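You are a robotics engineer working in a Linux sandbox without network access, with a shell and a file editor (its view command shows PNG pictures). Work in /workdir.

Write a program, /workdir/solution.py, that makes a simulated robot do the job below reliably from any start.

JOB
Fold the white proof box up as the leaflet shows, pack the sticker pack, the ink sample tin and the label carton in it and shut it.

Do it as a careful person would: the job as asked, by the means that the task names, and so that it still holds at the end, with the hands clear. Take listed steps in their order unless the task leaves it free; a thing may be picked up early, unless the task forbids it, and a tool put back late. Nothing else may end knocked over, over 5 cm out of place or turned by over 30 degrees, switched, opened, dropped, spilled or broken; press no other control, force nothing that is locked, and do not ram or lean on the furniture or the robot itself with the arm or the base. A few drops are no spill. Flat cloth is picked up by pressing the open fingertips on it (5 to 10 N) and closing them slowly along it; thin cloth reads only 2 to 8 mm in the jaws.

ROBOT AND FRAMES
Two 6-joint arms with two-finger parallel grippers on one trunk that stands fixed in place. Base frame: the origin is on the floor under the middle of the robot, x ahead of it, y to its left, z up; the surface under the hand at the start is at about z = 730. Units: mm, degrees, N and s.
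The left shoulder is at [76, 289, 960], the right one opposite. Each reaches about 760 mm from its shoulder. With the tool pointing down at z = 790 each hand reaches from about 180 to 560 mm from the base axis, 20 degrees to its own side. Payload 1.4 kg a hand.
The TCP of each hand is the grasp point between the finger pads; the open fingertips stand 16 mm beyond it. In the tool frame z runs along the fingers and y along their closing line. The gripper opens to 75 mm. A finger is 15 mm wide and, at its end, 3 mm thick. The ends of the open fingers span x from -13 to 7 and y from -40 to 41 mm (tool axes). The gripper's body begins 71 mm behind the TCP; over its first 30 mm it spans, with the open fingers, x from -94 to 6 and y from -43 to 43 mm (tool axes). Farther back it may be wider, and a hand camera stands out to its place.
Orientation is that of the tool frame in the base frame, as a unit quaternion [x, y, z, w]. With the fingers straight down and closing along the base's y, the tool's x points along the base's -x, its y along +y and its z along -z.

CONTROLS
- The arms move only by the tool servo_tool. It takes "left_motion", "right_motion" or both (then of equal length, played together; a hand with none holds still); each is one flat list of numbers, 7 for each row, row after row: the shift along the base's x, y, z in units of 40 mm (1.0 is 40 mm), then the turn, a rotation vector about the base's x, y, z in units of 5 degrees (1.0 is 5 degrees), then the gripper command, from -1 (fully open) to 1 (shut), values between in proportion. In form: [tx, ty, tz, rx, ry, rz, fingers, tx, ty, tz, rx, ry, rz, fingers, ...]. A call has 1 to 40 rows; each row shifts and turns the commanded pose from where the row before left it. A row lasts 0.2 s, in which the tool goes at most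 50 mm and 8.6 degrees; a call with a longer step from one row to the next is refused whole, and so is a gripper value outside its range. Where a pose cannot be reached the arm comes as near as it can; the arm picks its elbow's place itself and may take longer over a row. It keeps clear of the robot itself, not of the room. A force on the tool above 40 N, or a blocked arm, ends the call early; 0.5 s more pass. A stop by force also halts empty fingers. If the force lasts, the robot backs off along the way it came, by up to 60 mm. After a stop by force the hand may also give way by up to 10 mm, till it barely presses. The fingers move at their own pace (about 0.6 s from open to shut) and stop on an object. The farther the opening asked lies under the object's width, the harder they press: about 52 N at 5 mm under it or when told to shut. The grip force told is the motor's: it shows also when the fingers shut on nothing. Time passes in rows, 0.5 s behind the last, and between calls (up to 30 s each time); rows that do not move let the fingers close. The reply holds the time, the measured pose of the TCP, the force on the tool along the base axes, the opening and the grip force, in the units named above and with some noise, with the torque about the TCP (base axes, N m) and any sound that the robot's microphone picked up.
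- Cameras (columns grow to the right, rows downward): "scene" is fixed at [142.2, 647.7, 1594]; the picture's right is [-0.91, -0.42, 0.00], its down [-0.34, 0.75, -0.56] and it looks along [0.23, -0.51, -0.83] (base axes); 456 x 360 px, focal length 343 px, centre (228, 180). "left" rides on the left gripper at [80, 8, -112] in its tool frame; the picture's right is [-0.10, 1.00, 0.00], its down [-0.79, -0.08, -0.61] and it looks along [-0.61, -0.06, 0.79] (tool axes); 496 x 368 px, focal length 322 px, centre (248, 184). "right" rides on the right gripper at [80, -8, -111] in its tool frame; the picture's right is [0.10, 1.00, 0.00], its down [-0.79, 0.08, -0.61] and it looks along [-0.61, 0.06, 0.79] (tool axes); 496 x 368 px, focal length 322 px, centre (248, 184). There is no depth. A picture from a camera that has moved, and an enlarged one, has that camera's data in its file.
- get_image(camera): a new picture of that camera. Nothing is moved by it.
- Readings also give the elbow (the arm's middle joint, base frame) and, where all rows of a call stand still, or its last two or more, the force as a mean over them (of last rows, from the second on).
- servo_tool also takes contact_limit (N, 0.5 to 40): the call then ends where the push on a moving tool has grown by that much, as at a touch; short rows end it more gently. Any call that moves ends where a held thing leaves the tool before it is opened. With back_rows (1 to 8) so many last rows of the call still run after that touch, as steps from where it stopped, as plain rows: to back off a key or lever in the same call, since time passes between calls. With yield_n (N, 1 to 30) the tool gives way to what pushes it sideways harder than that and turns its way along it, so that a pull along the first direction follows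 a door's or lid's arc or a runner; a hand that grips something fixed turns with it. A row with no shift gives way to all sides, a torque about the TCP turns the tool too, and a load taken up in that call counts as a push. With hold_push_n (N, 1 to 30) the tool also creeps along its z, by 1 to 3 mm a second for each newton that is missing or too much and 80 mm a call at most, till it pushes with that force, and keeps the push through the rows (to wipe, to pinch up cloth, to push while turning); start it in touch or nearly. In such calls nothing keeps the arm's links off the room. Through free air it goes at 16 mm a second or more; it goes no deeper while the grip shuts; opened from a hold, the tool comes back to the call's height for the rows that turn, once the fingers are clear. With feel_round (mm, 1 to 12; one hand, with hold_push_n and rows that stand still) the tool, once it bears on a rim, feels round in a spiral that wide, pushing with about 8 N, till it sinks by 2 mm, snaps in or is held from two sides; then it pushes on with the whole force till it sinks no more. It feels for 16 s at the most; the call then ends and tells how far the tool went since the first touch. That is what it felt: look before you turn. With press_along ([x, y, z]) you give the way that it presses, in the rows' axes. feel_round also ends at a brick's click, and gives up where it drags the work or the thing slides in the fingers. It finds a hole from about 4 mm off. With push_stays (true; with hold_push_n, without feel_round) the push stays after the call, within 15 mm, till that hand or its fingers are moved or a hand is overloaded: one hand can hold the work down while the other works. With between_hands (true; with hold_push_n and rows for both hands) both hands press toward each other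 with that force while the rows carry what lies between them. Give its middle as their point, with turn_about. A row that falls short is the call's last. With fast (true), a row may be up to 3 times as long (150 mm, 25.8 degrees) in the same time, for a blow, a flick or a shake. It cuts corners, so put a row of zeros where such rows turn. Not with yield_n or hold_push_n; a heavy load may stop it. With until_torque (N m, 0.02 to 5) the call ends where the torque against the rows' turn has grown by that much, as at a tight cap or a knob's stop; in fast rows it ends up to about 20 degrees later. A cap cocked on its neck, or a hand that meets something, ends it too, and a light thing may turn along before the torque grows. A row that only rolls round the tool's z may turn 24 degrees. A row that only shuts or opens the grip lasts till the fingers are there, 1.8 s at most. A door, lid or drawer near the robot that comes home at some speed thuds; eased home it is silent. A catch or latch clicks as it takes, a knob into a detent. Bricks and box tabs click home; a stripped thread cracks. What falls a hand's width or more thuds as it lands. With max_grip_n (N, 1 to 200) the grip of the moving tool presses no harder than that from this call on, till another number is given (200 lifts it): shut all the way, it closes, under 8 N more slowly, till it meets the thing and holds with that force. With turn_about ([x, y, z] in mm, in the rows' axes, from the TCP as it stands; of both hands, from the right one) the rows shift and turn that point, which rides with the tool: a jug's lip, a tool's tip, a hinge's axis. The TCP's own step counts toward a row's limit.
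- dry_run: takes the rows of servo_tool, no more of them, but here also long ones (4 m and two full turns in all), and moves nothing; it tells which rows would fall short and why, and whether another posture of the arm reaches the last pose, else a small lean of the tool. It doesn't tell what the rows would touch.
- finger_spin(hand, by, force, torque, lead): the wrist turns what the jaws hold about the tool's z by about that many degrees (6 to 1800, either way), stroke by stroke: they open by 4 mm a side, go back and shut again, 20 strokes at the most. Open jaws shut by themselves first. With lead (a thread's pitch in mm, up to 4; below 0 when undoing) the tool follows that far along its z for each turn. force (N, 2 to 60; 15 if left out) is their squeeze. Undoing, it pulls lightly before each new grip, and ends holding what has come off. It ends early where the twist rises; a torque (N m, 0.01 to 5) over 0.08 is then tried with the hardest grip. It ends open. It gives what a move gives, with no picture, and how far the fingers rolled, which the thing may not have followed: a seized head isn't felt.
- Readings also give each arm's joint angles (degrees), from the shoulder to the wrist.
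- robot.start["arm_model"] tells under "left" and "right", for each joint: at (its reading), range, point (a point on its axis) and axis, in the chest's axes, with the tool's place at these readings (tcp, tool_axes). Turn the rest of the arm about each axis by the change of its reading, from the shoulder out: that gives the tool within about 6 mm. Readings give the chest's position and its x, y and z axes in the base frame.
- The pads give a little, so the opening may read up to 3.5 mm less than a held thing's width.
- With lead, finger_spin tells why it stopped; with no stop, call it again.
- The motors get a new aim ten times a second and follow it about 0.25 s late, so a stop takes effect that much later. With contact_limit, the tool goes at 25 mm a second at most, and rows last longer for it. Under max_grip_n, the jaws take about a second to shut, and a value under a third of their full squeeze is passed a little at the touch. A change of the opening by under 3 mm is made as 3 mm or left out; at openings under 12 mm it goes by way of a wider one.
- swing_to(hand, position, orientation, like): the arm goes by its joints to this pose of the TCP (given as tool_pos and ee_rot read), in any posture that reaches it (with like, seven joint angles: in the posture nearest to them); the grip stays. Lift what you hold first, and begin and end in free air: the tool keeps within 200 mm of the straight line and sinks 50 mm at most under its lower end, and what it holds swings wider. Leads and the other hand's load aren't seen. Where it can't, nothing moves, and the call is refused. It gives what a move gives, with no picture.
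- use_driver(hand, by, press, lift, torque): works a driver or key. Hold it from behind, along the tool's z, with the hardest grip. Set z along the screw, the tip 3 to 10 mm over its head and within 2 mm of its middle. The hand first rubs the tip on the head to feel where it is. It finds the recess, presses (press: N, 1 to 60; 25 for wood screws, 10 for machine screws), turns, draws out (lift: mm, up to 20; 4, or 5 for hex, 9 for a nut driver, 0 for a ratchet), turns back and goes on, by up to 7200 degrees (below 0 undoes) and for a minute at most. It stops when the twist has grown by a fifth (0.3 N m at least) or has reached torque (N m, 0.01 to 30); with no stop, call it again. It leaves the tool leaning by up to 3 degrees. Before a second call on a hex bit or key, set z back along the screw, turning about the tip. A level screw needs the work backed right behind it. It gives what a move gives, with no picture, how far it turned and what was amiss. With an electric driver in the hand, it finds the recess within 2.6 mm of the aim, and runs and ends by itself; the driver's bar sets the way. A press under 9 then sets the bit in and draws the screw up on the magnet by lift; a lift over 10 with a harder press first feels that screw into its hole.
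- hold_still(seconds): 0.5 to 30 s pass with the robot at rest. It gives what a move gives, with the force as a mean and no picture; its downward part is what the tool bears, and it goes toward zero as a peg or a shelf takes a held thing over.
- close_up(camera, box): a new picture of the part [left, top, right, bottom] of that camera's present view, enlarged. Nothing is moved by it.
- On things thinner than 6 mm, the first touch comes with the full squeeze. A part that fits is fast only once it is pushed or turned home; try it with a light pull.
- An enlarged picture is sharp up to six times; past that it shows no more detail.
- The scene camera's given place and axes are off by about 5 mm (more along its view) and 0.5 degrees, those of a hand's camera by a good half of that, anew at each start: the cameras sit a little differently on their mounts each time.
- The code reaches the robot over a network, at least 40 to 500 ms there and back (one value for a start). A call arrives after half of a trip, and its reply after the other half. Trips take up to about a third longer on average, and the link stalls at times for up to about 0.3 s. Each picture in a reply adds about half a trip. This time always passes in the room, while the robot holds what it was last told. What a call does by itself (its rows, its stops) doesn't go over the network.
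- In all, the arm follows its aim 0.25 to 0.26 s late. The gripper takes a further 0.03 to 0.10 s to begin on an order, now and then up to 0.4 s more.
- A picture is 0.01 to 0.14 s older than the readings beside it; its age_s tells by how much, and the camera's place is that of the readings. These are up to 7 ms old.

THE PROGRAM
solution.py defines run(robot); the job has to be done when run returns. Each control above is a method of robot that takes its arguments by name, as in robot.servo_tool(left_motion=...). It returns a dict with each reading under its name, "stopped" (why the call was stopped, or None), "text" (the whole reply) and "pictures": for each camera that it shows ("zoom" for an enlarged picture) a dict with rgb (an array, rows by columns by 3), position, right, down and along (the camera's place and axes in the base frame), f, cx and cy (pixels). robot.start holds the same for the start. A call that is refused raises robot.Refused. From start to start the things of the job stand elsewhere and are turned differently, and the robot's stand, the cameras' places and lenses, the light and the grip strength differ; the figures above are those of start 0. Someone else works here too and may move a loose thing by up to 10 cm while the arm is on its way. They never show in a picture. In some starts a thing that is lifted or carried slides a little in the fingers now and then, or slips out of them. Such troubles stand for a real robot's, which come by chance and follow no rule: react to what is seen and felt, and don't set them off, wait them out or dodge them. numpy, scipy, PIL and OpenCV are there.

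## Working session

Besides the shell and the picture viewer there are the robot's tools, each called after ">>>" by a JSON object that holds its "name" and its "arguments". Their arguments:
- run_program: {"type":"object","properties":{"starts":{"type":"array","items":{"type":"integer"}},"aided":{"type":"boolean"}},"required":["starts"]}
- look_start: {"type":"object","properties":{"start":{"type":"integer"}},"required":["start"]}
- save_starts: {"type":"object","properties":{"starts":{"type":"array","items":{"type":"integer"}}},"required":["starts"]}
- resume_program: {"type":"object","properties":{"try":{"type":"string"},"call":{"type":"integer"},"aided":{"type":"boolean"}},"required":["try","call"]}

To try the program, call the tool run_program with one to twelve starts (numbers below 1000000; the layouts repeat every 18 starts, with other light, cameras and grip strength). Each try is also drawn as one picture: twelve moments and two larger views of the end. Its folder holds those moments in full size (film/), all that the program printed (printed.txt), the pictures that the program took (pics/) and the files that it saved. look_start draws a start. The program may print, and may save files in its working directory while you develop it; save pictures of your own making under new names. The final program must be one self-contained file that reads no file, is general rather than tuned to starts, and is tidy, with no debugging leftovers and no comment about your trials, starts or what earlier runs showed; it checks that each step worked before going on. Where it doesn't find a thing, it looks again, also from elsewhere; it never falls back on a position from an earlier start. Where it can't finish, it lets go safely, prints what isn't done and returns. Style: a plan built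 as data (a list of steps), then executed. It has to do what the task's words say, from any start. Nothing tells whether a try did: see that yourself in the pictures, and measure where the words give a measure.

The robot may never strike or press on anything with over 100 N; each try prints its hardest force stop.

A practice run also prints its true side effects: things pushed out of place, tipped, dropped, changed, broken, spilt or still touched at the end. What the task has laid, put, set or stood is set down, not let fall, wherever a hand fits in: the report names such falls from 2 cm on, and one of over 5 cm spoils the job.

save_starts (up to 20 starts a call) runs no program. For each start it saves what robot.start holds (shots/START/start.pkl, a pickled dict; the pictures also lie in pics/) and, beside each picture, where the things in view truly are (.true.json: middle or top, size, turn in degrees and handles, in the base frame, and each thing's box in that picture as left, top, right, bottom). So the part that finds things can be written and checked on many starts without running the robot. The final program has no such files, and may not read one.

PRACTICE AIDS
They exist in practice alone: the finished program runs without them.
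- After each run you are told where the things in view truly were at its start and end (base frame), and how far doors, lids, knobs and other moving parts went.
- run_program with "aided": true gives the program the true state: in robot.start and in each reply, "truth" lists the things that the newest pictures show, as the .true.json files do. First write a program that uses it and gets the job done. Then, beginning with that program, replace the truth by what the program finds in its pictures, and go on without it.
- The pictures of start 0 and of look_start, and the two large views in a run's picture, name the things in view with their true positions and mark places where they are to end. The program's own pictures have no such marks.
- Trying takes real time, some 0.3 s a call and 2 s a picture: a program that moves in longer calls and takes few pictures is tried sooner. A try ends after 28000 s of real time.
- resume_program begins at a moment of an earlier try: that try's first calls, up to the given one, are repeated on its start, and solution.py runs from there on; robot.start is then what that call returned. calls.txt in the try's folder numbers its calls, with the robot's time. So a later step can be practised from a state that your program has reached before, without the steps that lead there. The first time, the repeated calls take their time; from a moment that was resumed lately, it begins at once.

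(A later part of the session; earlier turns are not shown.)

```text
truly, at the start (base frame, mm): white proof box middle [381.0, 82.0, 731.0], turned -11.0 degrees; sticker pack middle [390.0, -270.0, 749.0], turned 167.0 degrees; white proof box inside top [381.0, 84.0, 733.0], turned -11.0 degrees; ink sample tin middle [361.0, -353.0, 753.0], turned 164.0 degrees; label carton middle [344.0, -442.0, 752.0], turned 160.0 degrees; white proof box left front ear middle [245.0, -6.0, 731.0], turned to -0.0 degrees (shut 90.0, open 0.0); proofs board middle [364.0, -359.0, 737.0], turned 164.0 degrees; white proof box left side middle [266.0, 105.0, 731.0], turned to 0.0 degrees (shut 90.0, open 0.0); white proof box front wall middle [359.0, -28.0, 731.0], turned to -0.0 degrees (shut 90.0, open 0.0); white proof box wall top middle [354.0, -55.0, 731.0], turned to -0.0 degrees (shut 90.0, open 0.0); white proof box inner wall middle [348.0, -83.0, 731.0], turned to -0.0 degrees (shut 90.0, open 0.0); white proof box left back ear middle [288.0, 214.0, 731.0], turned to 0.0 degrees (shut 90.0, open 0.0); white proof box right front ear middle [474.0, -51.0, 731.0], turned to -0.0 degrees (shut 90.0, open 0.0); white proof box back wall middle [402.0, 192.0, 731.0], turned to -0.0 degrees (shut 90.0, open 0.0); white proof box right side middle [495.0, 60.0, 731.0], turned to 0.0 degrees (shut 90.0, open 0.0); white proof box right back ear middle [517.0, 169.0, 731.0], turned to 0.0 degrees (shut 90.0, open 0.0)
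truly, at the end (base frame, mm): white proof box middle [354.0, 139.0, 731.0], turned 0.0 degrees; sticker pack middle [390.0, -270.0, 749.0], turned 167.0 degrees; white proof box inside top [354.0, 141.0, 733.0], turned 0.0 degrees; ink sample tin middle [361.0, -353.0, 753.0], turned 164.0 degrees; label carton middle [344.0, -442.0, 752.0], turned 160.0 degrees; white proof box left lid wing middle [266.0, 290.0, 848.0], turned to 85.7 degrees (shut 90.0, open 0.0); white proof box wall top middle [354.0, 55.0, 782.0], turned to 79.5 degrees (shut 90.0, open 0.0); white proof box left side middle [262.0, 139.0, 757.0], turned to 88.6 degrees (shut 90.0, open 0.0); white proof box lid middle [354.0, 304.0, 835.0], turned to 16.4 degrees (shut 90.0, open 0.0); white proof box left back ear middle [290.0, 225.0, 757.0], turned to 85.0 degrees (shut 90.0, open 0.0); white proof box lid flap middle [354.0, 335.0, 922.0], turned to 64.6 degrees (shut 90.0, open 0.0); white proof box inner wall middle [354.0, 59.0, 758.0], turned to 99.5 degrees (shut 90.0, open 0.0); white proof box left front ear middle [291.0, 56.0, 757.0], turned to 89.9 degrees (shut 90.0, open 0.0); white proof box front wall middle [354.0, 52.0, 757.0], turned to 89.6 degrees (shut 90.0, open 0.0); white proof box right lid wing middle [441.0, 289.0, 848.0], turned to 91.1 degrees (shut 90.0, open 0.0); white proof box back wall middle [354.0, 244.0, 749.0], turned to 42.6 degrees (shut 90.0, open 0.0)
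truly, parts that move: white proof box left front ear turns from 90 (shut) to 0 (open) degrees: -0 at the start, -9.2 to 142.4 on the way, 89.9 at the end; white proof box left side turns from 90 (shut) to 0 (open) degrees: 0 at the start, 0 to 139 on the way, 88.6 at the end; white proof box front wall turns from 90 (shut) to 0 (open) degrees: -0 at the start, -4 to 93.4 on the way, 89.6 at the end; white proof box wall top turns from 90 (shut) to 0 (open) degrees: -0 at the start, -0.3 to 81.1 on the way, 79.5 at the end; white proof box inner wall turns from 90 (shut) to 0 (open) degrees: -0 at the start, -0 to 125.9 on the way, 99.5 at the end; white proof box left back ear turns from 90 (shut) to 0 (open) degrees: 0 at the start, -9.2 to 142.5 on the way, 85 at the end; white proof box right front ear turns from 90 (shut) to 0 (open) degrees: -0 at the start, -11.7 to 138.5 on the way, 89.6 at the end; white proof box back wall turns from 90 (shut) to 0 (open) degrees: -0 at the start, -0.8 to 44.2 on the way, 42.6 at the end

start 8: the program ran to its end; ended at 1381 s after 731 calls; force stops 1, the hardest at 40 N; side effects: none; picture: runs/095_start8/film.png
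truly, at the start (base frame, mm): white proof box middle [425.0, 293.0, 731.0], turned 5.0 degrees; sticker pack middle [408.0, -102.0, 749.0], turned 131.0 degrees; white proof box inside top [425.0, 295.0, 733.0], turned 5.0 degrees; ink sample tin middle [336.0, -153.0, 753.0], turned 128.0 degrees; label carton middle [271.0, -215.0, 752.0], turned 124.0 degrees; proofs board middle [335.0, -160.0, 737.0], turned 128.0 degrees; white proof box left side middle [309.0, 283.0, 731.0], turned to 0.0 degrees (shut 90.0, open 0.0); white proof box left front ear middle [319.0, 171.0, 731.0], turned to -0.0 degrees (shut 90.0, open 0.0); white proof box front wall middle [435.0, 181.0, 731.0], turned to -0.0 degrees (shut 90.0, open 0.0); white proof box wall top middle [437.0, 153.0, 731.0], turned to -0.0 degrees (shut 90.0, open 0.0); white proof box inner wall middle [440.0, 125.0, 731.0], turned to -0.0 degrees (shut 90.0, open 0.0); white proof box left back ear middle [300.0, 394.0, 731.0], turned to 0.0 degrees (shut 90.0, open 0.0); white proof box back wall middle [416.0, 404.0, 731.0], turned to -0.0 degrees (shut 90.0, open 0.0); white proof box right side middle [542.0, 303.0, 731.0], turned to 0.0 degrees (shut 90.0, open 0.0); white proof box right front ear middle [551.0, 191.0, 731.0], turned to -0.0 degrees (shut 90.0, open 0.0); white proof box left lid wing middle [300.0, 504.0, 731.0], turned to 0.0 degrees (shut 90.0, open 0.0)
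truly, at the end (base frame, mm): white proof box middle [386.0, 277.0, 732.0], turned 15.0 degrees; sticker pack middle [408.0, -102.0, 749.0], turned 131.0 degrees; white proof box inside top [385.0, 278.0, 733.0], turned 15.0 degrees; ink sample tin middle [336.0, -153.0, 753.0], turned 128.0 degrees; label carton middle [271.0, -215.0, 752.0], turned 124.0 degrees; white proof box left side middle [293.0, 252.0, 756.0], turned to 79.6 degrees (shut 90.0, open 0.0); white proof box left front ear middle [343.0, 177.0, 761.0], turned to 85.1 degrees (shut 90.0, open 0.0); proofs board middle [335.0, -160.0, 737.0], turned 128.0 degrees; white proof box left back ear middle [297.0, 344.0, 761.0], turned to 79.9 degrees (shut 90.0, open 0.0); white proof box inner wall middle [420.0, 148.0, 774.0], turned to 80.9 degrees (shut 90.0, open 0.0); white proof box front wall middle [414.0, 170.0, 739.0], turned to 18.0 degrees (shut 90.0, open 0.0); white proof box wall top middle [421.0, 144.0, 748.0], turned to 7.0 degrees (shut 90.0, open 0.0); white proof box right front ear middle [477.0, 212.0, 764.0], turned to 84.6 degrees (shut 90.0, open 0.0); white proof box right back ear middle [434.0, 381.0, 764.0], turned to 79.8 degrees (shut 90.0, open 0.0); white proof box back wall middle [357.0, 385.0, 732.0], turned to -0.0 degrees (shut 90.0, open 0.0); white proof box right side middle [482.0, 302.0, 755.0], turned to 71.8 degrees (shut 90.0, open 0.0)
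truly, parts that move: white proof box left side turns from 90 (shut) to 0 (open) degrees: 0 at the start, 0 to 132.8 on the way, 79.6 at the end; white proof box left front ear turns from 90 (shut) to 0 (open) degrees: -0 at the start, -0.8 to 142.6 on the way, 85.1 at the end; white proof box front wall turns from 90 (shut) to 0 (open) degrees: -0 at the start, -1.4 to 90.5 on the way, 18 at the end; white proof box wall top turns from 90 (shut) to 0 (open) degrees: -0 at the start, -0.7 to 18.4 on the way, 7 at the end; white proof box inner wall turns from 90 (shut) to 0 (open) degrees: -0 at the start, -0 to 138.2 on the way, 80.9 at the end; white proof box left back ear turns from 90 (shut) to 0 (open) degrees: 0 at the start, -0.8 to 142.4 on the way, 79.9 at the end; white proof box back wall turns from 90 (shut) to 0 (open) degrees: -0 at the start, -0.8 to 0.1 on the way, -0 at the end; white proof box right side turns from 90 (shut) to 0 (open) degrees: 0 at the start, 0 to 148.6 on the way, 71.8 at the end

start 9: the program ran to its end; ended at 1055 s after 516 calls; force stops 0; side effects: proof box on the floor; picture: runs/095_start9/film.png
truly, at the start (base frame, mm): white proof box middle [474.0, 153.0, 731.0], turned -15.0 degrees; sticker pack middle [500.0, -378.0, 749.0], turned 29.0 degrees; white proof box inside top [475.0, 154.0, 733.0], turned -15.0 degrees; ink sample tin middle [466.0, -297.0, 753.0], turned 26.0 degrees; label carton middle [419.0, -220.0, 752.0], turned 22.0 degrees; white proof box left front ear middle [333.0, 74.0, 731.0], turned to -0.0 degrees (shut 90.0, open 0.0); white proof box inner wall middle [432.0, -10.0, 731.0], turned to -0.0 degrees (shut 90.0, open 0.0); white proof box wall top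 middle [439.0, 17.0, 731.0], turned to -0.0 degrees (shut 90.0, open 0.0); white proof box left side middle [362.0, 182.0, 731.0], turned to 0.0 degrees (shut 90.0, open 0.0); white proof box front wall middle [446.0, 45.0, 731.0], turned to -0.0 degrees (shut 90.0, open 0.0); proofs board middle [460.0, -294.0, 737.0], turned 26.0 degrees; white proof box left back ear middle [390.0, 290.0, 731.0], turned to 0.0 degrees (shut 90.0, open 0.0); white proof box right front ear middle [559.0, 14.0, 731.0], turned to -0.0 degrees (shut 90.0, open 0.0); white proof box back wall middle [503.0, 261.0, 731.0], turned to -0.0 degrees (shut 90.0, open 0.0); white proof box right side middle [587.0, 123.0, 731.0], turned to 0.0 degrees (shut 90.0, open 0.0)
truly, at the end (base frame, mm): white proof box middle [314.0, 365.0, 26.0], turned 90.0 degrees; sticker pack middle [500.0, -378.0, 749.0], turned 29.0 degrees; white proof box inside top [312.0, 365.0, 27.0], turned 90.0 degrees; ink sample tin middle [466.0, -297.0, 753.0], turned 26.0 degrees; label carton middle [419.0, -220.0, 752.0], turned 22.0 degrees; proofs board middle [460.0, -294.0, 737.0], turned 26.0 degrees
truly, parts that move: white proof box left front ear turns from 90 (shut) to 0 (open) degrees: -0 at the start, -14.1 to 142.3 on the way, 90.3 at the end; white proof box inner wall turns from 90 (shut) to 0 (open) degrees: -0 at the start, -0 to 1.2 on the way, 0.4 at the end; white proof box wall top turns from 90 (shut) to 0 (open) degrees: -0 at the start, -0 to 0.6 on the way, 0.6 at the end; white proof box left side turns from 90 (shut) to 0 (open) degrees: 0 at the start, 0 to 141.3 on the way, 81 at the end; white proof box front wall turns from 90 (shut) to 0 (open) degrees: -0 at the start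, -2.3 to 1.2 on the way, 0.9 at the end; white proof box left back ear turns from 90 (shut) to 0 (open) degrees: 0 at the start, -14.1 to 141.8 on the way, 82.1 at the end; white proof box right front ear turns from 90 (shut) to 0 (open) degrees: -0 at the start, -25.3 to -0 on the way, -12 at the end; white proof box back wall turns from 90 (shut) to 0 (open) degrees: -0 at the start, -0.1 to 0.8 on the way, -0.1 at the end

start 12: the program ran to its end; ended at 1357 s after 689 calls; force stops 1, the hardest at 40 N; side effects: none; picture: runs/095_start12/film.png
truly, at the start (base frame, mm): white proof box middle [481.0, 125.0, 731.0], turned 36.0 degrees; sticker pack middle [351.0, -285.0, 749.0], turned -76.0 degrees; white proof box inside top [480.0, 126.0, 733.0], turned 36.0 degrees; ink sample tin middle [438.0, -273.0, 753.0], turned -79.0 degrees; label carton middle [525.0, -247.0, 752.0], turned -83.0 degrees; proofs board middle [442.0, -267.0, 737.0], turned -79.0 degrees; white proof box left back ear middle [322.0, 147.0, 731.0], turned to 0.0 degrees (shut 90.0, open 0.0); white proof box left side middle [387.0, 56.0, 731.0], turned to 0.0 degrees (shut 90.0, open 0.0); white proof box left lid wing middle [265.0, 242.0, 731.0], turned to 0.0 degrees (shut 90.0, open 0.0); white proof box left front ear middle [453.0, -35.0, 731.0], turned to -0.0 degrees (shut 90.0, open 0.0); white proof box back wall middle [416.0, 215.0, 731.0], turned to -0.0 degrees (shut 90.0, open 0.0); white proof box lid middle [354.0, 302.0, 731.0], turned to 0.0 degrees (shut 90.0, open 0.0); white proof box front wall middle [547.0, 34.0, 731.0], turned to -0.0 degrees (shut 90.0, open 0.0); white proof box inner wall middle [580.0, -11.0, 731.0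], turned to -0.0 degrees (shut 90.0, open 0.0); white proof box wall top middle [564.0, 11.0, 731.0], turned to -0.0 degrees (shut 90.0, open 0.0); white proof box lid flap middle [294.0, 384.0, 731.0], turned to 0.0 degrees (shut 90.0, open 0.0)
truly, at the end (base frame, mm): white proof box middle [403.0, 238.0, 732.0], turned -1.0 degrees; sticker pack middle [351.0, -285.0, 749.0], turned -76.0 degrees; white proof box inside top [403.0, 239.0, 733.0], turned -1.0 degrees; ink sample tin middle [438.0, -273.0, 753.0], turned -79.0 degrees; label carton middle [525.0, -247.0, 752.0], turned -83.0 degrees; white proof box left back ear middle [334.0, 325.0, 762.0], turned to 82.3 degrees (shut 90.0, open 0.0); white proof box left side middle [306.0, 239.0, 756.0], turned to 77.2 degrees (shut 90.0, open 0.0); white proof box back wall middle [404.0, 350.0, 732.0], turned to -0.0 degrees (shut 90.0, open 0.0); white proof box right side middle [496.0, 237.0, 757.0], turned to 88.2 degrees (shut 90.0, open 0.0); white proof box left front ear middle [331.0, 142.0, 762.0], turned to 62.7 degrees (shut 90.0, open 0.0); white proof box right front ear middle [466.0, 150.0, 757.0], turned to 82.7 degrees (shut 90.0, open 0.0); white proof box inner wall middle [402.0, 104.0, 769.0], turned to 79.8 degrees (shut 90.0, open 0.0); white proof box front wall middle [402.0, 127.0, 737.0], turned to 12.7 degrees (shut 90.0, open 0.0); white proof box lid middle [406.0, 456.0, 731.0], turned to 0.0 degrees (shut 90.0, open 0.0); white proof box wall top middle [402.0, 99.0, 744.0], turned to 15.8 degrees (shut 90.0, open 0.0); white proof box left lid wing middle [299.0, 460.0, 732.0], turned to 0.2 degrees (shut 90.0, open 0.0)
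truly, parts that move: white proof box left back ear turns from 90 (shut) to 0 (open) degrees: 0 at the start, -2.4 to 142.5 on the way, 82.3 at the end; white proof box left side turns from 90 (shut) to 0 (open) degrees: 0 at the start, 0 to 135.9 on the way, 77.2 at the end; white proof box left lid wing turns from 90 (shut) to 0 (open) degrees: 0 at the start, 0 to 0.2 on the way, 0.2 at the end; white proof box left front ear turns from 90 (shut) to 0 (open) degrees: -0 at the start, -2.4 to 142.6 on the way, 62.7 at the end; white proof box back wall turns from 90 (shut) to 0 (open) degrees: -0 at the start, -0.3 to 0.2 on the way, -0 at the end; white proof box lid turns from 90 (shut) to 0 (open) degrees: 0 at the start, -0.1 to 0.2 on the way, 0 at the end; white proof box front wall turns from 90 (shut) to 0 (open) degrees: -0 at the start, -2.2 to 90.6 on the way, 12.7 at the end; white proof box inner wall turns from 90 (shut) to 0 (open) degrees: -0 at the start, -0 to 137.4 on the way, 79.8 at the end

start 14: the program ran to its end; ended at 1303 s after 759 calls; force stops 0; side effects: none; picture: runs/095_start14/film.png
truly, at the start (base frame, mm): white proof box middle [484.0, 165.0, 731.0], turned -13.0 degrees; sticker pack middle [419.0, -212.0, 749.0], turned -62.0 degrees; white proof box inside top [484.0, 166.0, 733.0], turned -13.0 degrees; ink sample tin middle [502.0, -180.0, 753.0], turned -65.0 degrees; label carton middle [580.0, -134.0, 752.0], turned -69.0 degrees; white proof box left front ear middle [345.0, 81.0, 731.0], turned to -0.0 degrees (shut 90.0, open 0.0); proofs board middle [504.0, -173.0, 737.0], turned -65.0 degrees; white proof box left side middle [370.0, 191.0, 731.0], turned to 0.0 degrees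 (shut 90.0, open 0.0); white proof box front wall middle [459.0, 56.0, 731.0], turned to -0.0 degrees (shut 90.0, open 0.0); white proof box wall top middle [453.0, 28.0, 731.0], turned to -0.0 degrees (shut 90.0, open 0.0); white proof box inner wall middle [446.0, 1.0, 731.0], turned to -0.0 degrees (shut 90.0, open 0.0); white proof box left back ear middle [396.0, 299.0, 731.0], turned to 0.0 degrees (shut 90.0, open 0.0); white proof box back wall middle [509.0, 274.0, 731.0], turned to -0.0 degrees (shut 90.0, open 0.0); white proof box right front ear middle [572.0, 29.0, 731.0], turned to -0.0 degrees (shut 90.0, open 0.0); white proof box right side middle [598.0, 139.0, 731.0], turned to 0.0 degrees (shut 90.0, open 0.0); white proof box left lid wing middle [430.0, 405.0, 731.0], turned to 0.0 degrees (shut 90.0, open 0.0)
truly, at the end (base frame, mm): white proof box middle [428.0, 186.0, 732.0], turned -14.0 degrees; sticker pack middle [419.0, -212.0, 749.0], turned -62.0 degrees; white proof box inside top [429.0, 188.0, 733.0], turned -14.0 degrees; ink sample tin middle [502.0, -180.0, 753.0], turned -65.0 degrees; label carton middle [580.0, -134.0, 752.0], turned -69.0 degrees; white proof box left back ear middle [383.0, 288.0, 761.0], turned to 80.0 degrees (shut 90.0, open 0.0); white proof box left side middle [335.0, 209.0, 756.0], turned to 80.6 degrees (shut 90.0, open 0.0); white proof box back wall middle [455.0, 294.0, 732.0], turned to -0.0 degrees (shut 90.0, open 0.0); white proof box right side middle [518.0, 163.0, 757.0], turned to 86.5 degrees (shut 90.0, open 0.0); white proof box right front ear middle [469.0, 83.0, 758.0], turned to 76.1 degrees (shut 90.0, open 0.0); white proof box front wall middle [401.0, 78.0, 738.0], turned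 to 14.8 degrees (shut 90.0, open 0.0); white proof box inner wall middle [394.0, 51.0, 772.0], turned to 66.5 degrees (shut 90.0, open 0.0); white proof box wall top middle [395.0, 52.0, 746.0], turned to 13.1 degrees (shut 90.0, open 0.0); white proof box lid middle [481.0, 398.0, 731.0], turned to 0.0 degrees (shut 90.0, open 0.0); white proof box left lid wing middle [379.0, 427.0, 732.0], turned to 1.2 degrees (shut 90.0, open 0.0); white proof box right lid wing middle [585.0, 375.0, 732.0], turned to 0.3 degrees (shut 90.0, open 0.0)
truly, parts that move: white proof box left front ear turns from 90 (shut) to 0 (open) degrees: -0 at the start, -9.2 to 142.4 on the way, 58.3 at the end; white proof box left side turns from 90 (shut) to 0 (open) degrees: 0 at the start, 0 to 139 on the way, 80.6 at the end; white proof box front wall turns from 90 (shut) to 0 (open) degrees: -0 at the start, -1 to 90.9 on the way, 14.8 at the end; white proof box wall top turns from 90 (shut) to 0 (open) degrees: -0 at the start, -0.2 to 31.5 on the way, 13.1 at the end; white proof box inner wall turns from 90 (shut) to 0 (open) degrees: -0 at the start, -0 to 133.4 on the way, 66.5 at the end; white proof box left back ear turns from 90 (shut) to 0 (open) degrees: 0 at the start, -9.1 to 141.6 on the way, 80 at the end; white proof box back wall turns from 90 (shut) to 0 (open) degrees: -0 at the start, -1.2 to 3.2 on the way, -0 at the end; white proof box right front ear turns from 90 (shut) to 0 (open) degrees: -0 at the start, -26.5 to 131.9 on the way, 76.1 at the end

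start 16: the program ran to its end; ended at 1301 s after 756 calls; force stops 1, the hardest at 40 N; side effects: none; picture: runs/095_start16/film.png
truly, at the start (base frame, mm): white proof box middle [454.0, 100.0, 731.0], turned -12.0 degrees; sticker pack middle [530.0, -173.0, 749.0], turned -135.0 degrees; white proof box inside top [454.0, 102.0, 733.0], turned -12.0 degrees; ink sample tin middle [585.0, -242.0, 753.0], turned -138.0 degrees; label carton middle [651.0, -303.0, 752.0], turned -142.0 degrees; white proof box left side middle [339.0, 123.0, 731.0], turned to 0.0 degrees (shut 90.0, open 0.0); white proof box left front ear middle [317.0, 13.0, 731.0], turned to -0.0 degrees (shut 90.0, open 0.0); white proof box left back ear middle [362.0, 232.0, 731.0], turned to 0.0 degrees (shut 90.0, open 0.0); white proof box inner wall middle [420.0, -65.0, 731.0], turned to -0.0 degrees (shut 90.0, open 0.0); white proof box front wall middle [431.0, -9.0, 731.0], turned to -0.0 degrees (shut 90.0, open 0.0); white proof box wall top middle [425.0, -37.0, 731.0], turned to -0.0 degrees (shut 90.0, open 0.0); white proof box back wall middle [476.0, 210.0, 731.0], turned to -0.0 degrees (shut 90.0, open 0.0); white proof box left lid wing middle [394.0, 338.0, 731.0], turned to 0.0 degrees (shut 90.0, open 0.0); white proof box right side middle [568.0, 77.0, 731.0], turned to 0.0 degrees (shut 90.0, open 0.0); proofs board middle [592.0, -242.0, 737.0], turned -138.0 degrees; white proof box right front ear middle [545.0, -34.0, 731.0], turned to -0.0 degrees (shut 90.0, open 0.0)
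truly, at the end (base frame, mm): white proof box middle [396.0, 206.0, 732.0], turned 2.0 degrees; sticker pack middle [530.0, -173.0, 749.0], turned -135.0 degrees; white proof box inside top [396.0, 208.0, 733.0], turned 2.0 degrees; ink sample tin middle [585.0, -242.0, 753.0], turned -138.0 degrees; label carton middle [651.0, -303.0, 752.0], turned -142.0 degrees; white proof box left back ear middle [322.0, 292.0, 763.0], turned to 80.3 degrees (shut 90.0, open 0.0); white proof box left side middle [298.0, 203.0, 756.0], turned to 75.8 degrees (shut 90.0, open 0.0); white proof box right back ear middle [458.0, 295.0, 757.0], turned to 82.8 degrees (shut 90.0, open 0.0); white proof box back wall middle [392.0, 318.0, 732.0], turned to -0.1 degrees (shut 90.0, open 0.0); white proof box right side middle [488.0, 209.0, 757.0], turned to 88.3 degrees (shut 90.0, open 0.0); white proof box right front ear middle [462.0, 121.0, 757.0], turned to 82.9 degrees (shut 90.0, open 0.0); white proof box front wall middle [399.0, 95.0, 737.0], turned to 12.5 degrees (shut 90.0, open 0.0); white proof box lid middle [389.0, 424.0, 731.0], turned to 0.1 degrees (shut 90.0, open 0.0); white proof box inner wall middle [400.0, 69.0, 769.0], turned to 81.7 degrees (shut 90.0, open 0.0); white proof box left lid wing middle [282.0, 424.0, 732.0], turned to 1.2 degrees (shut 90.0, open 0.0); white proof box wall top middle [400.0, 67.0, 743.0], turned to 5.8 degrees (shut 90.0, open 0.0)
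truly, parts that move: white proof box left side turns from 90 (shut) to 0 (open) degrees: 0 at the start, 0 to 138.9 on the way, 75.8 at the end; white proof box left front ear turns from 90 (shut) to 0 (open) degrees: -0 at the start, -9.1 to 142.5 on the way, 57.7 at the end; white proof box left back ear turns from 90 (shut) to 0 (open) degrees: 0 at the start, -9.1 to 141.9 on the way, 80.3 at the end; white proof box inner wall turns from 90 (shut) to 0 (open) degrees: -0 at the start, -0 to 137.9 on the way, 81.7 at the end; white proof box front wall turns from 90 (shut) to 0 (open) degrees: -0 at the start, -1.6 to 90.6 on the way, 12.5 at the end; white proof box wall top turns from 90 (shut) to 0 (open) degrees: -0 at the start, -0.3 to 16.4 on the way, 5.8 at the end; white proof box back wall turns from 90 (shut) to 0 (open) degrees: -0 at the start, -0.3 to 3.5 on the way, -0.1 at the end; white proof box left lid wing turns from 90 (shut) to 0 (open) degrees: 0 at the start, 0 to 1.5 on the way, 1.2 at the end
```

```bash
cd /workdir; ls; ls runs | tail -20; wc -l src/*; cat dev/l.sh dev/v.sh
```

```text
build.py
dev
pics
runs
shots
solution.py
src
start0
087_start13
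088_start13
089_start13
090_start13
091_start13
092_start13
093_start13
094_start13
095_start0
095_start1
095_start12
095_start14
095_start16
095_start2
095_start3
095_start4
095_start5
095_start7
095_start8
095_start9
   13 src/0_head.py
   80 src/1_geometry.py
  170 src/2_arms.py
   95 src/3_box.py
  266 src/4a_vision.py
  105 src/4b_survey.py
  254 src/5_hands.py
  139 src/6_eyes.py
  217 src/7_folding.py
  162 src/8_lid.py
   83 src/8b_packing.py
  239 src/9_job.py
 1823 total
#!/bin/bash
# l.sh RUN STARTS...  short logs
r=$1; shift
for s in "$@"; do echo "=== $s"; grep -v "^    \|^  File\|^Traceback\|^$\|^~\|^\^" /workdir/runs/${r}_start$s/log.txt | sed 's/ hand out of reach, approached as far as the arm can//; s/; the commanded pose is now the measured one//; s/ (the readings are from after the stop)//; s/ p\([0-9]*\)-\([0-9]*\) t[0-9]*/ p\2/; s/  */ /g' | cut -c1-${W:-170} | tail -${N:-60}; done
#!/bin/bash
# v.sh RUN START FROM TO  verbose lines by call number
awk -v a=$3 -v b=$4 '{n=($1=="!!")?$2:$1} n+0>=a && n+0<=b' /workdir/runs/$1_start$2/log.txt | grep -v "travel<view" | sed 's/<[a-z_]*//; s/  */ /g; s/\[ /[/g; s/; the commanded pose is now the measured one//' | cut -c1-${W:-150}
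```

```bash
cd /workdir; cat src/0_head* src/1_geometry* src/2_arms* src/3_box*
```

```text
"""Folds the white proof box as its leaflet shows, packs the three things in it and shuts it."""
import re
from collections import namedtuple
from contextlib import suppress
from functools import lru_cache, partial, wraps
from itertools import chain, product

import cv2
import numpy as np
from scipy.ndimage import uniform_filter1d
from scipy.optimize import least_squares
from scipy.spatial import cKDTree
from scipy.spatial.transform import Rotation as Rot
# ---------------------------------------------------------------- geometry

X, Y, Z = np.eye(3)
TABLE = 730.0


class Trouble(Exception):
    """A step cannot be done as planned."""


class OutOfReach(Trouble):
    """No posture of the arm serves."""


def vec(*a):
    return np.array(a, float)


def unit(v):
    return v / np.linalg.norm(v)


def turn(axis, deg):
    t = np.radians(deg)
    x, y, z = axis
    k = np.array([[0, -z, y], [z, 0, -x], [-y, x, 0]])
    return np.eye(3) + np.sin(t) * k + (1 - np.cos(t)) * k @ k


def rotvec(R):
    return np.degrees(Rot.from_matrix(R).as_rotvec())


def from_rotvec(v):
    n = np.linalg.norm(v)
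    return turn(v / n, n) if n > 1e-9 else np.eye(3)


def cis(deg):
    return np.exp(1j * np.radians(deg))


def cos(deg):
    return np.cos(np.radians(deg))


def sin(deg):
    return np.sin(np.radians(deg))


def wrap(deg):
    return (deg + 180) % 360 - 180


class Frame:
    """A place and axes; maps local points to the frame's parent."""

    def __init__(self, p=(0, 0, 0), R=np.eye(3)):
        self.p, self.R = np.array(p, float), R

    def __call__(self, pts):
        return np.asarray(pts, float) @ self.R.T + self.p

    def __mul__(self, other):
        return Frame(self(other.p), self.R @ other.R)

    def inv(self):
        return Frame(-self.R.T @ self.p, self.R.T)

    def shifted(self, by):
        return Frame(self.p + by, self.R)


def planar(x, y, yaw, z=TABLE):
    return Frame((x, y, z), turn(Z, yaw))


def about(point, axis, deg):
    R = turn(axis, deg)
    return Frame(point - R @ point, R)
# ---------------------------------------------------------------- arms

JOINTS = [0, 1, 3, 4, 5, 6]
STIFFNESS = vec(80, 80, 80, 10, 10, 10)          # N m per radian
FRICTION = vec(.15, .6, .4, .5, .2, .1)          # degrees by which a moving joint trails
SAG = vec(-.15, -.27, -.89, -1.1, .14, 0) / 50   # unread bending per degree of posture
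SAG_ZERO = vec(40, 20, 95, 55, 90, 0)
MOST_LEAD = 115                                  # mm by which the aim may lie beyond the tool without a stop
STRETCHED = vec(0, 0, 90, 0, 90, 0)


class Chain:
    """Forward and inverse kinematics of one arm as its motors read it."""

    def __init__(self, start, hand):
        m = start['arm_model'][hand]
        chest = vec(0, 0, 960)
        self.at = np.array(m['at'])[JOINTS]
        self.range = np.array(m['range'])[JOINTS]
        self.points = np.array(m['point'])[JOINTS] + chest
        self.axes = np.array([unit(np.array(a)) for a in np.array(m['axis'])[JOINTS]])
        self.tool = Frame(m['tcp'] + chest, Rot.from_matrix(np.array(m['tool_axes']).T).as_matrix())
        self.tool, self.points, self.axes = self.links(STRETCHED)
        self.at, self.axes = STRETCHED, np.round(self.axes)
        self.wrist = self.tool.inv()(vec(self.points[4, 0], *self.points[5, 1:]))

    def links(self, q):
        """The tool's frame, and each joint's point and axis."""
        F, points, axes = Frame(), [], []
        for p, a, d in zip(self.points, self.axes, q - self.at):
            points.append(F(p))
            axes.append(F.R @ a)
            F = F * about(p, a, d)
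        return F * self.tool, np.array(points), np.array(axes)

    def solve(self, T):
        """Joint angles for a tool frame, and how many degrees they keep from their limits."""
        P, A = self.points, self.axes
        w = T(self.wrist) - P[0]
        az = np.arctan2(w[1], w[0])
        M = turn(Z, -np.degrees(az)) @ T.R @ self.tool.R.T
        pitch, side, roll = np.arctan2(-M[2, 0], M[0, 0]), np.arcsin(np.clip(M[1, 0], -1, 1)), np.arctan2(-M[1, 2], M[1, 1])
        plane = (P[:, 0] - P[0, 0]) + 1j * (P[:, 2] - P[0, 2])
        upper, fore = plane[2] - plane[1], plane[3] - plane[2]
        d = np.hypot(w[0], w[1]) + 1j * w[2] - (P[4, 0] - P[3, 0]) * np.exp(-1j * pitch) - plane[1]
        c = (abs(d) ** 2 + abs(upper) ** 2 - abs(fore) ** 2) / (2 * abs(d) * abs(upper))
        elbow = abs(upper) * np.exp(1j * (np.angle(d) + np.arccos(np.clip(c, -1, 1))))
        q2, q23 = -np.angle(elbow / upper), -np.angle((d - elbow) / fore)
        q = STRETCHED + wrap(np.degrees([az * A[0, 2], q2, q23 - q2, pitch - q23, side * A[4, 2], roll * A[5, 0]]))
        stretch = (abs(upper) + abs(fore) - abs(d) - 4) / 2
        return q, min((q - self.range[:, 0]).min(), (self.range[:, 1] - q).min(), stretch)


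class Way:
    """One leg of a motion: where the tool goes, its opening, and the forces it is to put on things there."""

    def __init__(self, tool=None, width=None, push=(), twist=(0, 0, 0), rows=None, speed=25, by_joints=False):
        self.twist = 1000 * np.array(twist, float)
        self.tool, self.width, self.push, self.rows, self.speed, self.by_joints = tool, width, push, rows, speed, by_joints


class Arm:
    """One arm: its true pose from the readings, and rows that make up for its soft, sticky joints."""

    def __init__(self, start, hand):
        self.hand, self.chain = hand, Chain(start, hand)
        self.error = np.zeros(15)       # joint offsets, shift of the foot, shift and turn of the camera; learnt from pictures
        self.read(start)
        p = start['pictures'][hand]
        axes = Rot.from_matrix(np.array([p['right'], p['down'], p['along']]).T).as_matrix()
        self.mount = self.told.inv() * Frame(p['position'], axes)
        self.width = self.opening
        self.resync()

    def read(self, reply):
        h = self.hand
        self.q = np.array(reply[h + '_joint angles'])[JOINTS]
        self.told = Frame(reply[h + '_tool_pos'], Rot.from_quat(reply[h + '_ee_rot']).as_matrix())
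        self.opening, self.force = reply[h + '_gripper_width'], np.array(reply[h + '_contact_force'])
        self.torque, self.squeeze = np.array(reply[h + '_wrist_torque']), reply[h + '_gripper_force']

    def resync(self, lost=False):
        """After a stop the robot's aim is about where the tool stands."""
        self.command, self.goal, self.wrench = self.told, self.q.copy(), np.zeros(6)
        self.slide, self.extra, self.lost, self.push = np.zeros(6), np.zeros(6), lost, ()

    def lose(self, aim, rows):
        """After a row that fell short the robot's aim lies somewhere near that row's end."""
        self.resync(True)
        for row in np.array(rows):
            aim = Frame(aim.p + 40 * row[:3], from_rotvec(5 * row[3:6]) @ aim.R)
        self.command = aim

    def true(self, q=None, error=None):
        q, e = self.q if q is None else q, self.error if error is None else error
        T = self.chain.links(q + e[:6] + SAG * (q - SAG_ZERO))[0]
        return Frame(T.p + e[6:9], T.R)

    def camera(self, q, error=None):
        e = self.error if error is None else error
        return self.true(q, e) * Frame(self.mount.p + e[9:12], self.mount.R @ from_rotvec(e[12:]))

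    def miss(self, T):
        return np.linalg.norm(self.true()(tip()) - T(tip()))

    def solve(self, T):
        q, _ = self.chain.solve(Frame(T.p - self.error[6:9], T.R))
        q = (q - self.error[:6] + SAG * SAG_ZERO) / (1 + SAG)
        return q, min(_, (q - self.chain.range[:, 0]).min(), (self.chain.range[:, 1] - q).min())

    def rows(self, ways):
        out, before = [], dict(vars(self))
        for way in ways:
            q0, T0, w0 = self.goal, self.true(self.goal), self.wrench
            T1 = T0 if way.tool is None else way.tool
            q1, w1 = self.solve(T1)[0], np.r_[0, 0, 0, way.twist]
            for at, force in way.push:
                w1 += np.r_[force, np.cross(T1.R @ at, force)]
            swing = rotvec(T1.R @ T0.R.T)
            n = way.rows or int(np.ceil(max(1, np.linalg.norm(T1.p - T0.p) / way.speed, np.linalg.norm(swing) / min(7.5, way.speed / 4),
                                            np.linalg.norm((w1 - w0)[:3]) / 4)))
            self.width, self.push = self.width if way.width is None else way.width, way.push
            for f in np.arange(1, n + 1) / n:
                q, margin = (q0 + f * (q1 - q0), 9) if way.by_joints else self.solve(
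                    Frame(T0.p + f * (T1.p - T0.p), from_rotvec(f * swing) @ T0.R))
                if margin < -2:
                    vars(self).update(before)
                    raise OutOfReach(f'the {self.hand} hand does not reach')
                out += self.step(q, w0 + f * (w1 - w0))
        return out

    def load(self, q, wrench):
        """How far each joint's aim has to lie ahead for a force and torque, and how far the tool's aim then does."""
        T, P, A = self.chain.links(q)
        load = (np.cross(A, T.p - P) @ wrench[:3] + A @ wrench[3:]) / 1000 / STIFFNESS
        lead = np.linalg.norm(load @ np.cross(A, T.p - P))
        return np.degrees(load) * min(1, MOST_LEAD / (1e-9 + lead)), lead

    def within_limits(self, q):
        return np.clip(q, *(self.chain.range + (.5, -.5)).T)

    def pressing(self, q, force):
        """The joints' aim for a downward force."""
        return self.within_limits(q + self.load(q, vec(0, 0, -force, 0, 0, 0))[0])

    def step(self, q, wrench):
        load = self.load(q, wrench)[0]
        pressing = (np.abs(load) > 1) & (np.abs(q - self.goal) < .6)
        self.slide = np.where(pressing, np.sign(load), np.clip(self.slide + (q - self.goal) / .15, -1, 1))
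        self.goal, self.wrench = q, wrench
        T = self.chain.links(self.within_limits(q + self.extra + FRICTION * self.slide + load))[0]
        shift, swing = T.p - self.command.p, rotvec(T.R @ self.command.R.T)
        n = int(np.ceil(max(1, np.linalg.norm(shift) / 49, np.linalg.norm(swing) / 8.4)))
        self.command = T
        return [[*shift / 40 / n, *swing / 5 / n, float(np.clip(1 - self.width / 37.5, -1, 1))]] * n

    def insist(self, gain=.8):
        """Under a load that is not known well: aim farther by what the joints still miss."""
        most = np.degrees(vec(5, 9, 7, 3, 3, 2) / STIFFNESS)
        self.extra = np.clip(self.extra + gain * (self.goal - self.q), -most, most)


def tip(side=0, width=0):
    """The end of a finger (side 1 or -1), or the point between both, in the tool frame."""
    return vec(-3, side * width / 2, 16)


def placed(R, at, point=tip()):
    """The tool frame with axes R that has its given point at a place."""
    return Frame(at - R @ point, R)
# ---------------------------------------------------------------- the box

MID = 1.5
HINGES = {  # panel: parent, point of the crease in the flat blank, way out from it, length
    'left side': (None, (-91.5, 0), (-1, 0), 48.6),
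    'right side': (None, (91.5, 0), (1, 0), 48.6),
    'left front ear': ('left side', (-116, -83.2), (0, -1), 58.5),
    'right front ear': ('right side', (116, -83.2), (0, -1), 58.5),
    'left back ear': ('left side', (-116, 83.2), (0, 1), 56.8),
    'right back ear': ('right side', (116, 83.2), (0, 1), 56.8),
    'front wall': (None, (0, -86.6), (0, -1), 50.1),
    'wall top': ('front wall', (0, -136.7), (0, -1), 6.7),
    'inner wall': ('wall top', (0, -143.4), (0, -1), 46),
    'back wall': (None, (0, 86.5), (0, 1), 49.9),
    'lid': ('back wall', (0, 136.4), (0, 1), 163.1),
    'lid flap': ('lid', (0, 299.5), (0, 1), 40.7),
    'left lid wing': ('lid', (-86.8, 232), (-1, 0), 41.2),
    'right lid wing': ('lid', (86.8, 232), (1, 0), 41.2),
}
HALVES = {  # the right half of each panel's outline in the flat blank, or the whole of a right panel
    None: [(91.5, -86.6), (91.5, 86.5)],
    'side': [(91.5, -83.3), (140.1, -83.3), (140.1, 83.3), (91.5, 83.3)],
    'front ear': [(93.4, -83.2), (93.4, -141.7), (127.8, -141.7), (138.6, -121), (138.6, -83.2)],
    'back ear': [(138.6, 83.2), (138.6, 120), (128.3, 140), (93.4, 140), (93.4, 83.2)],
    'front wall': [(91.4, -136.7), (91.4, -86.6)],
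    'wall top': [(87.6, -143.4), (88, -136.7)],
    'inner wall': [(32.3, -189.4), (34, -192.6), (65, -192.6), (66.7, -189.4), (85, -189.4), (87.6, -143.4)],
    'back wall': [(91, 86.5), (91, 136.4)],
    'lid': [(86.8, 136.4), (86.8, 299.5)],
    'lid flap': [(82, 299.5), (69.3, 340.2)],
    'lid wing': [(86.8, 142), (95, 144.7), (103, 150.4), (113, 162), (121, 173.5), (128, 188), (128, 275.7), (86.8, 291.3)],
}


def outline(name):
    """A panel's corners, counter-clockwise."""
    if name in HALVES:
        half = np.array(HALVES[name])
        return np.r_[half, half[::-1] * (-1, 1)]
    side, kind = name.split(' ', 1)
    return np.array(HALVES[kind]) if side == 'right' else np.array(HALVES[kind])[::-1] * (-1, 1)


def along_edges(corners, step):
    return np.concatenate([np.linspace(a, b, 1 + int(np.linalg.norm(b - a) / step), endpoint=False)
                           for a, b in zip(corners, np.roll(corners, -1, 0))])


def lineage(name):
    """The creases that carry a panel."""
    return [] if name is None else [name, *lineage(HINGES[name][0])]


PANELS = [None, *HINGES]
CARRIES = np.array([[hinge in lineage(name) for hinge in HINGES] for name in PANELS])
RIMS = {name: np.insert(along_edges(outline(name), 12), 2, MID, axis=1) for name in HINGES}
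RIMS['lid'] = np.r_[RIMS['lid'], list(product(range(-60, 61, 30), range(165, 280, 28), [MID]))]


class Box:
    """Where the blank lies and how far each crease is folded."""

    def __init__(self, pose, angle=None):
        self.pose, self.angle = vec(*pose), angle or dict.fromkeys(HINGES, 0.0)
        self.panels = {None: planar(*pose)}

    def frame(self):
        return self.panels[None]

    def panel(self, name):
        """Maps the flat blank's points of a panel to where they are."""
        if name not in self.panels:
            parent, at, out, _ = HINGES[name]
            self.panels[name] = self.panel(parent) * about(vec(*at, MID), (out[1], -out[0], 0), self.angle[name])
        return self.panels[name]

    def crease(self, name):
        """On the parent's underside: x out over the crease, y along it, z to the inner face."""
        parent, at, out, _ = HINGES[name]
        out = vec(*out, 0)
        return self.panel(parent) * Frame((*at, 0), np.array([out, (-out[1], out[0], 0), Z]).T)

    def moved(self, pose):
        return Box(pose, self.angle)

    def bent(self, angles):
        return Box(self.pose, {**self.angle, **angles})

    def rims(self, but=()):
        return np.concatenate([self.panel(name)(RIMS[name]) for name in HINGES if name not in but])

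    def raised(self, but=()):
        """Points on the panels that stand up."""
        points = self.rims(but)
        return points[points[:, 2] > TABLE + 8]
```

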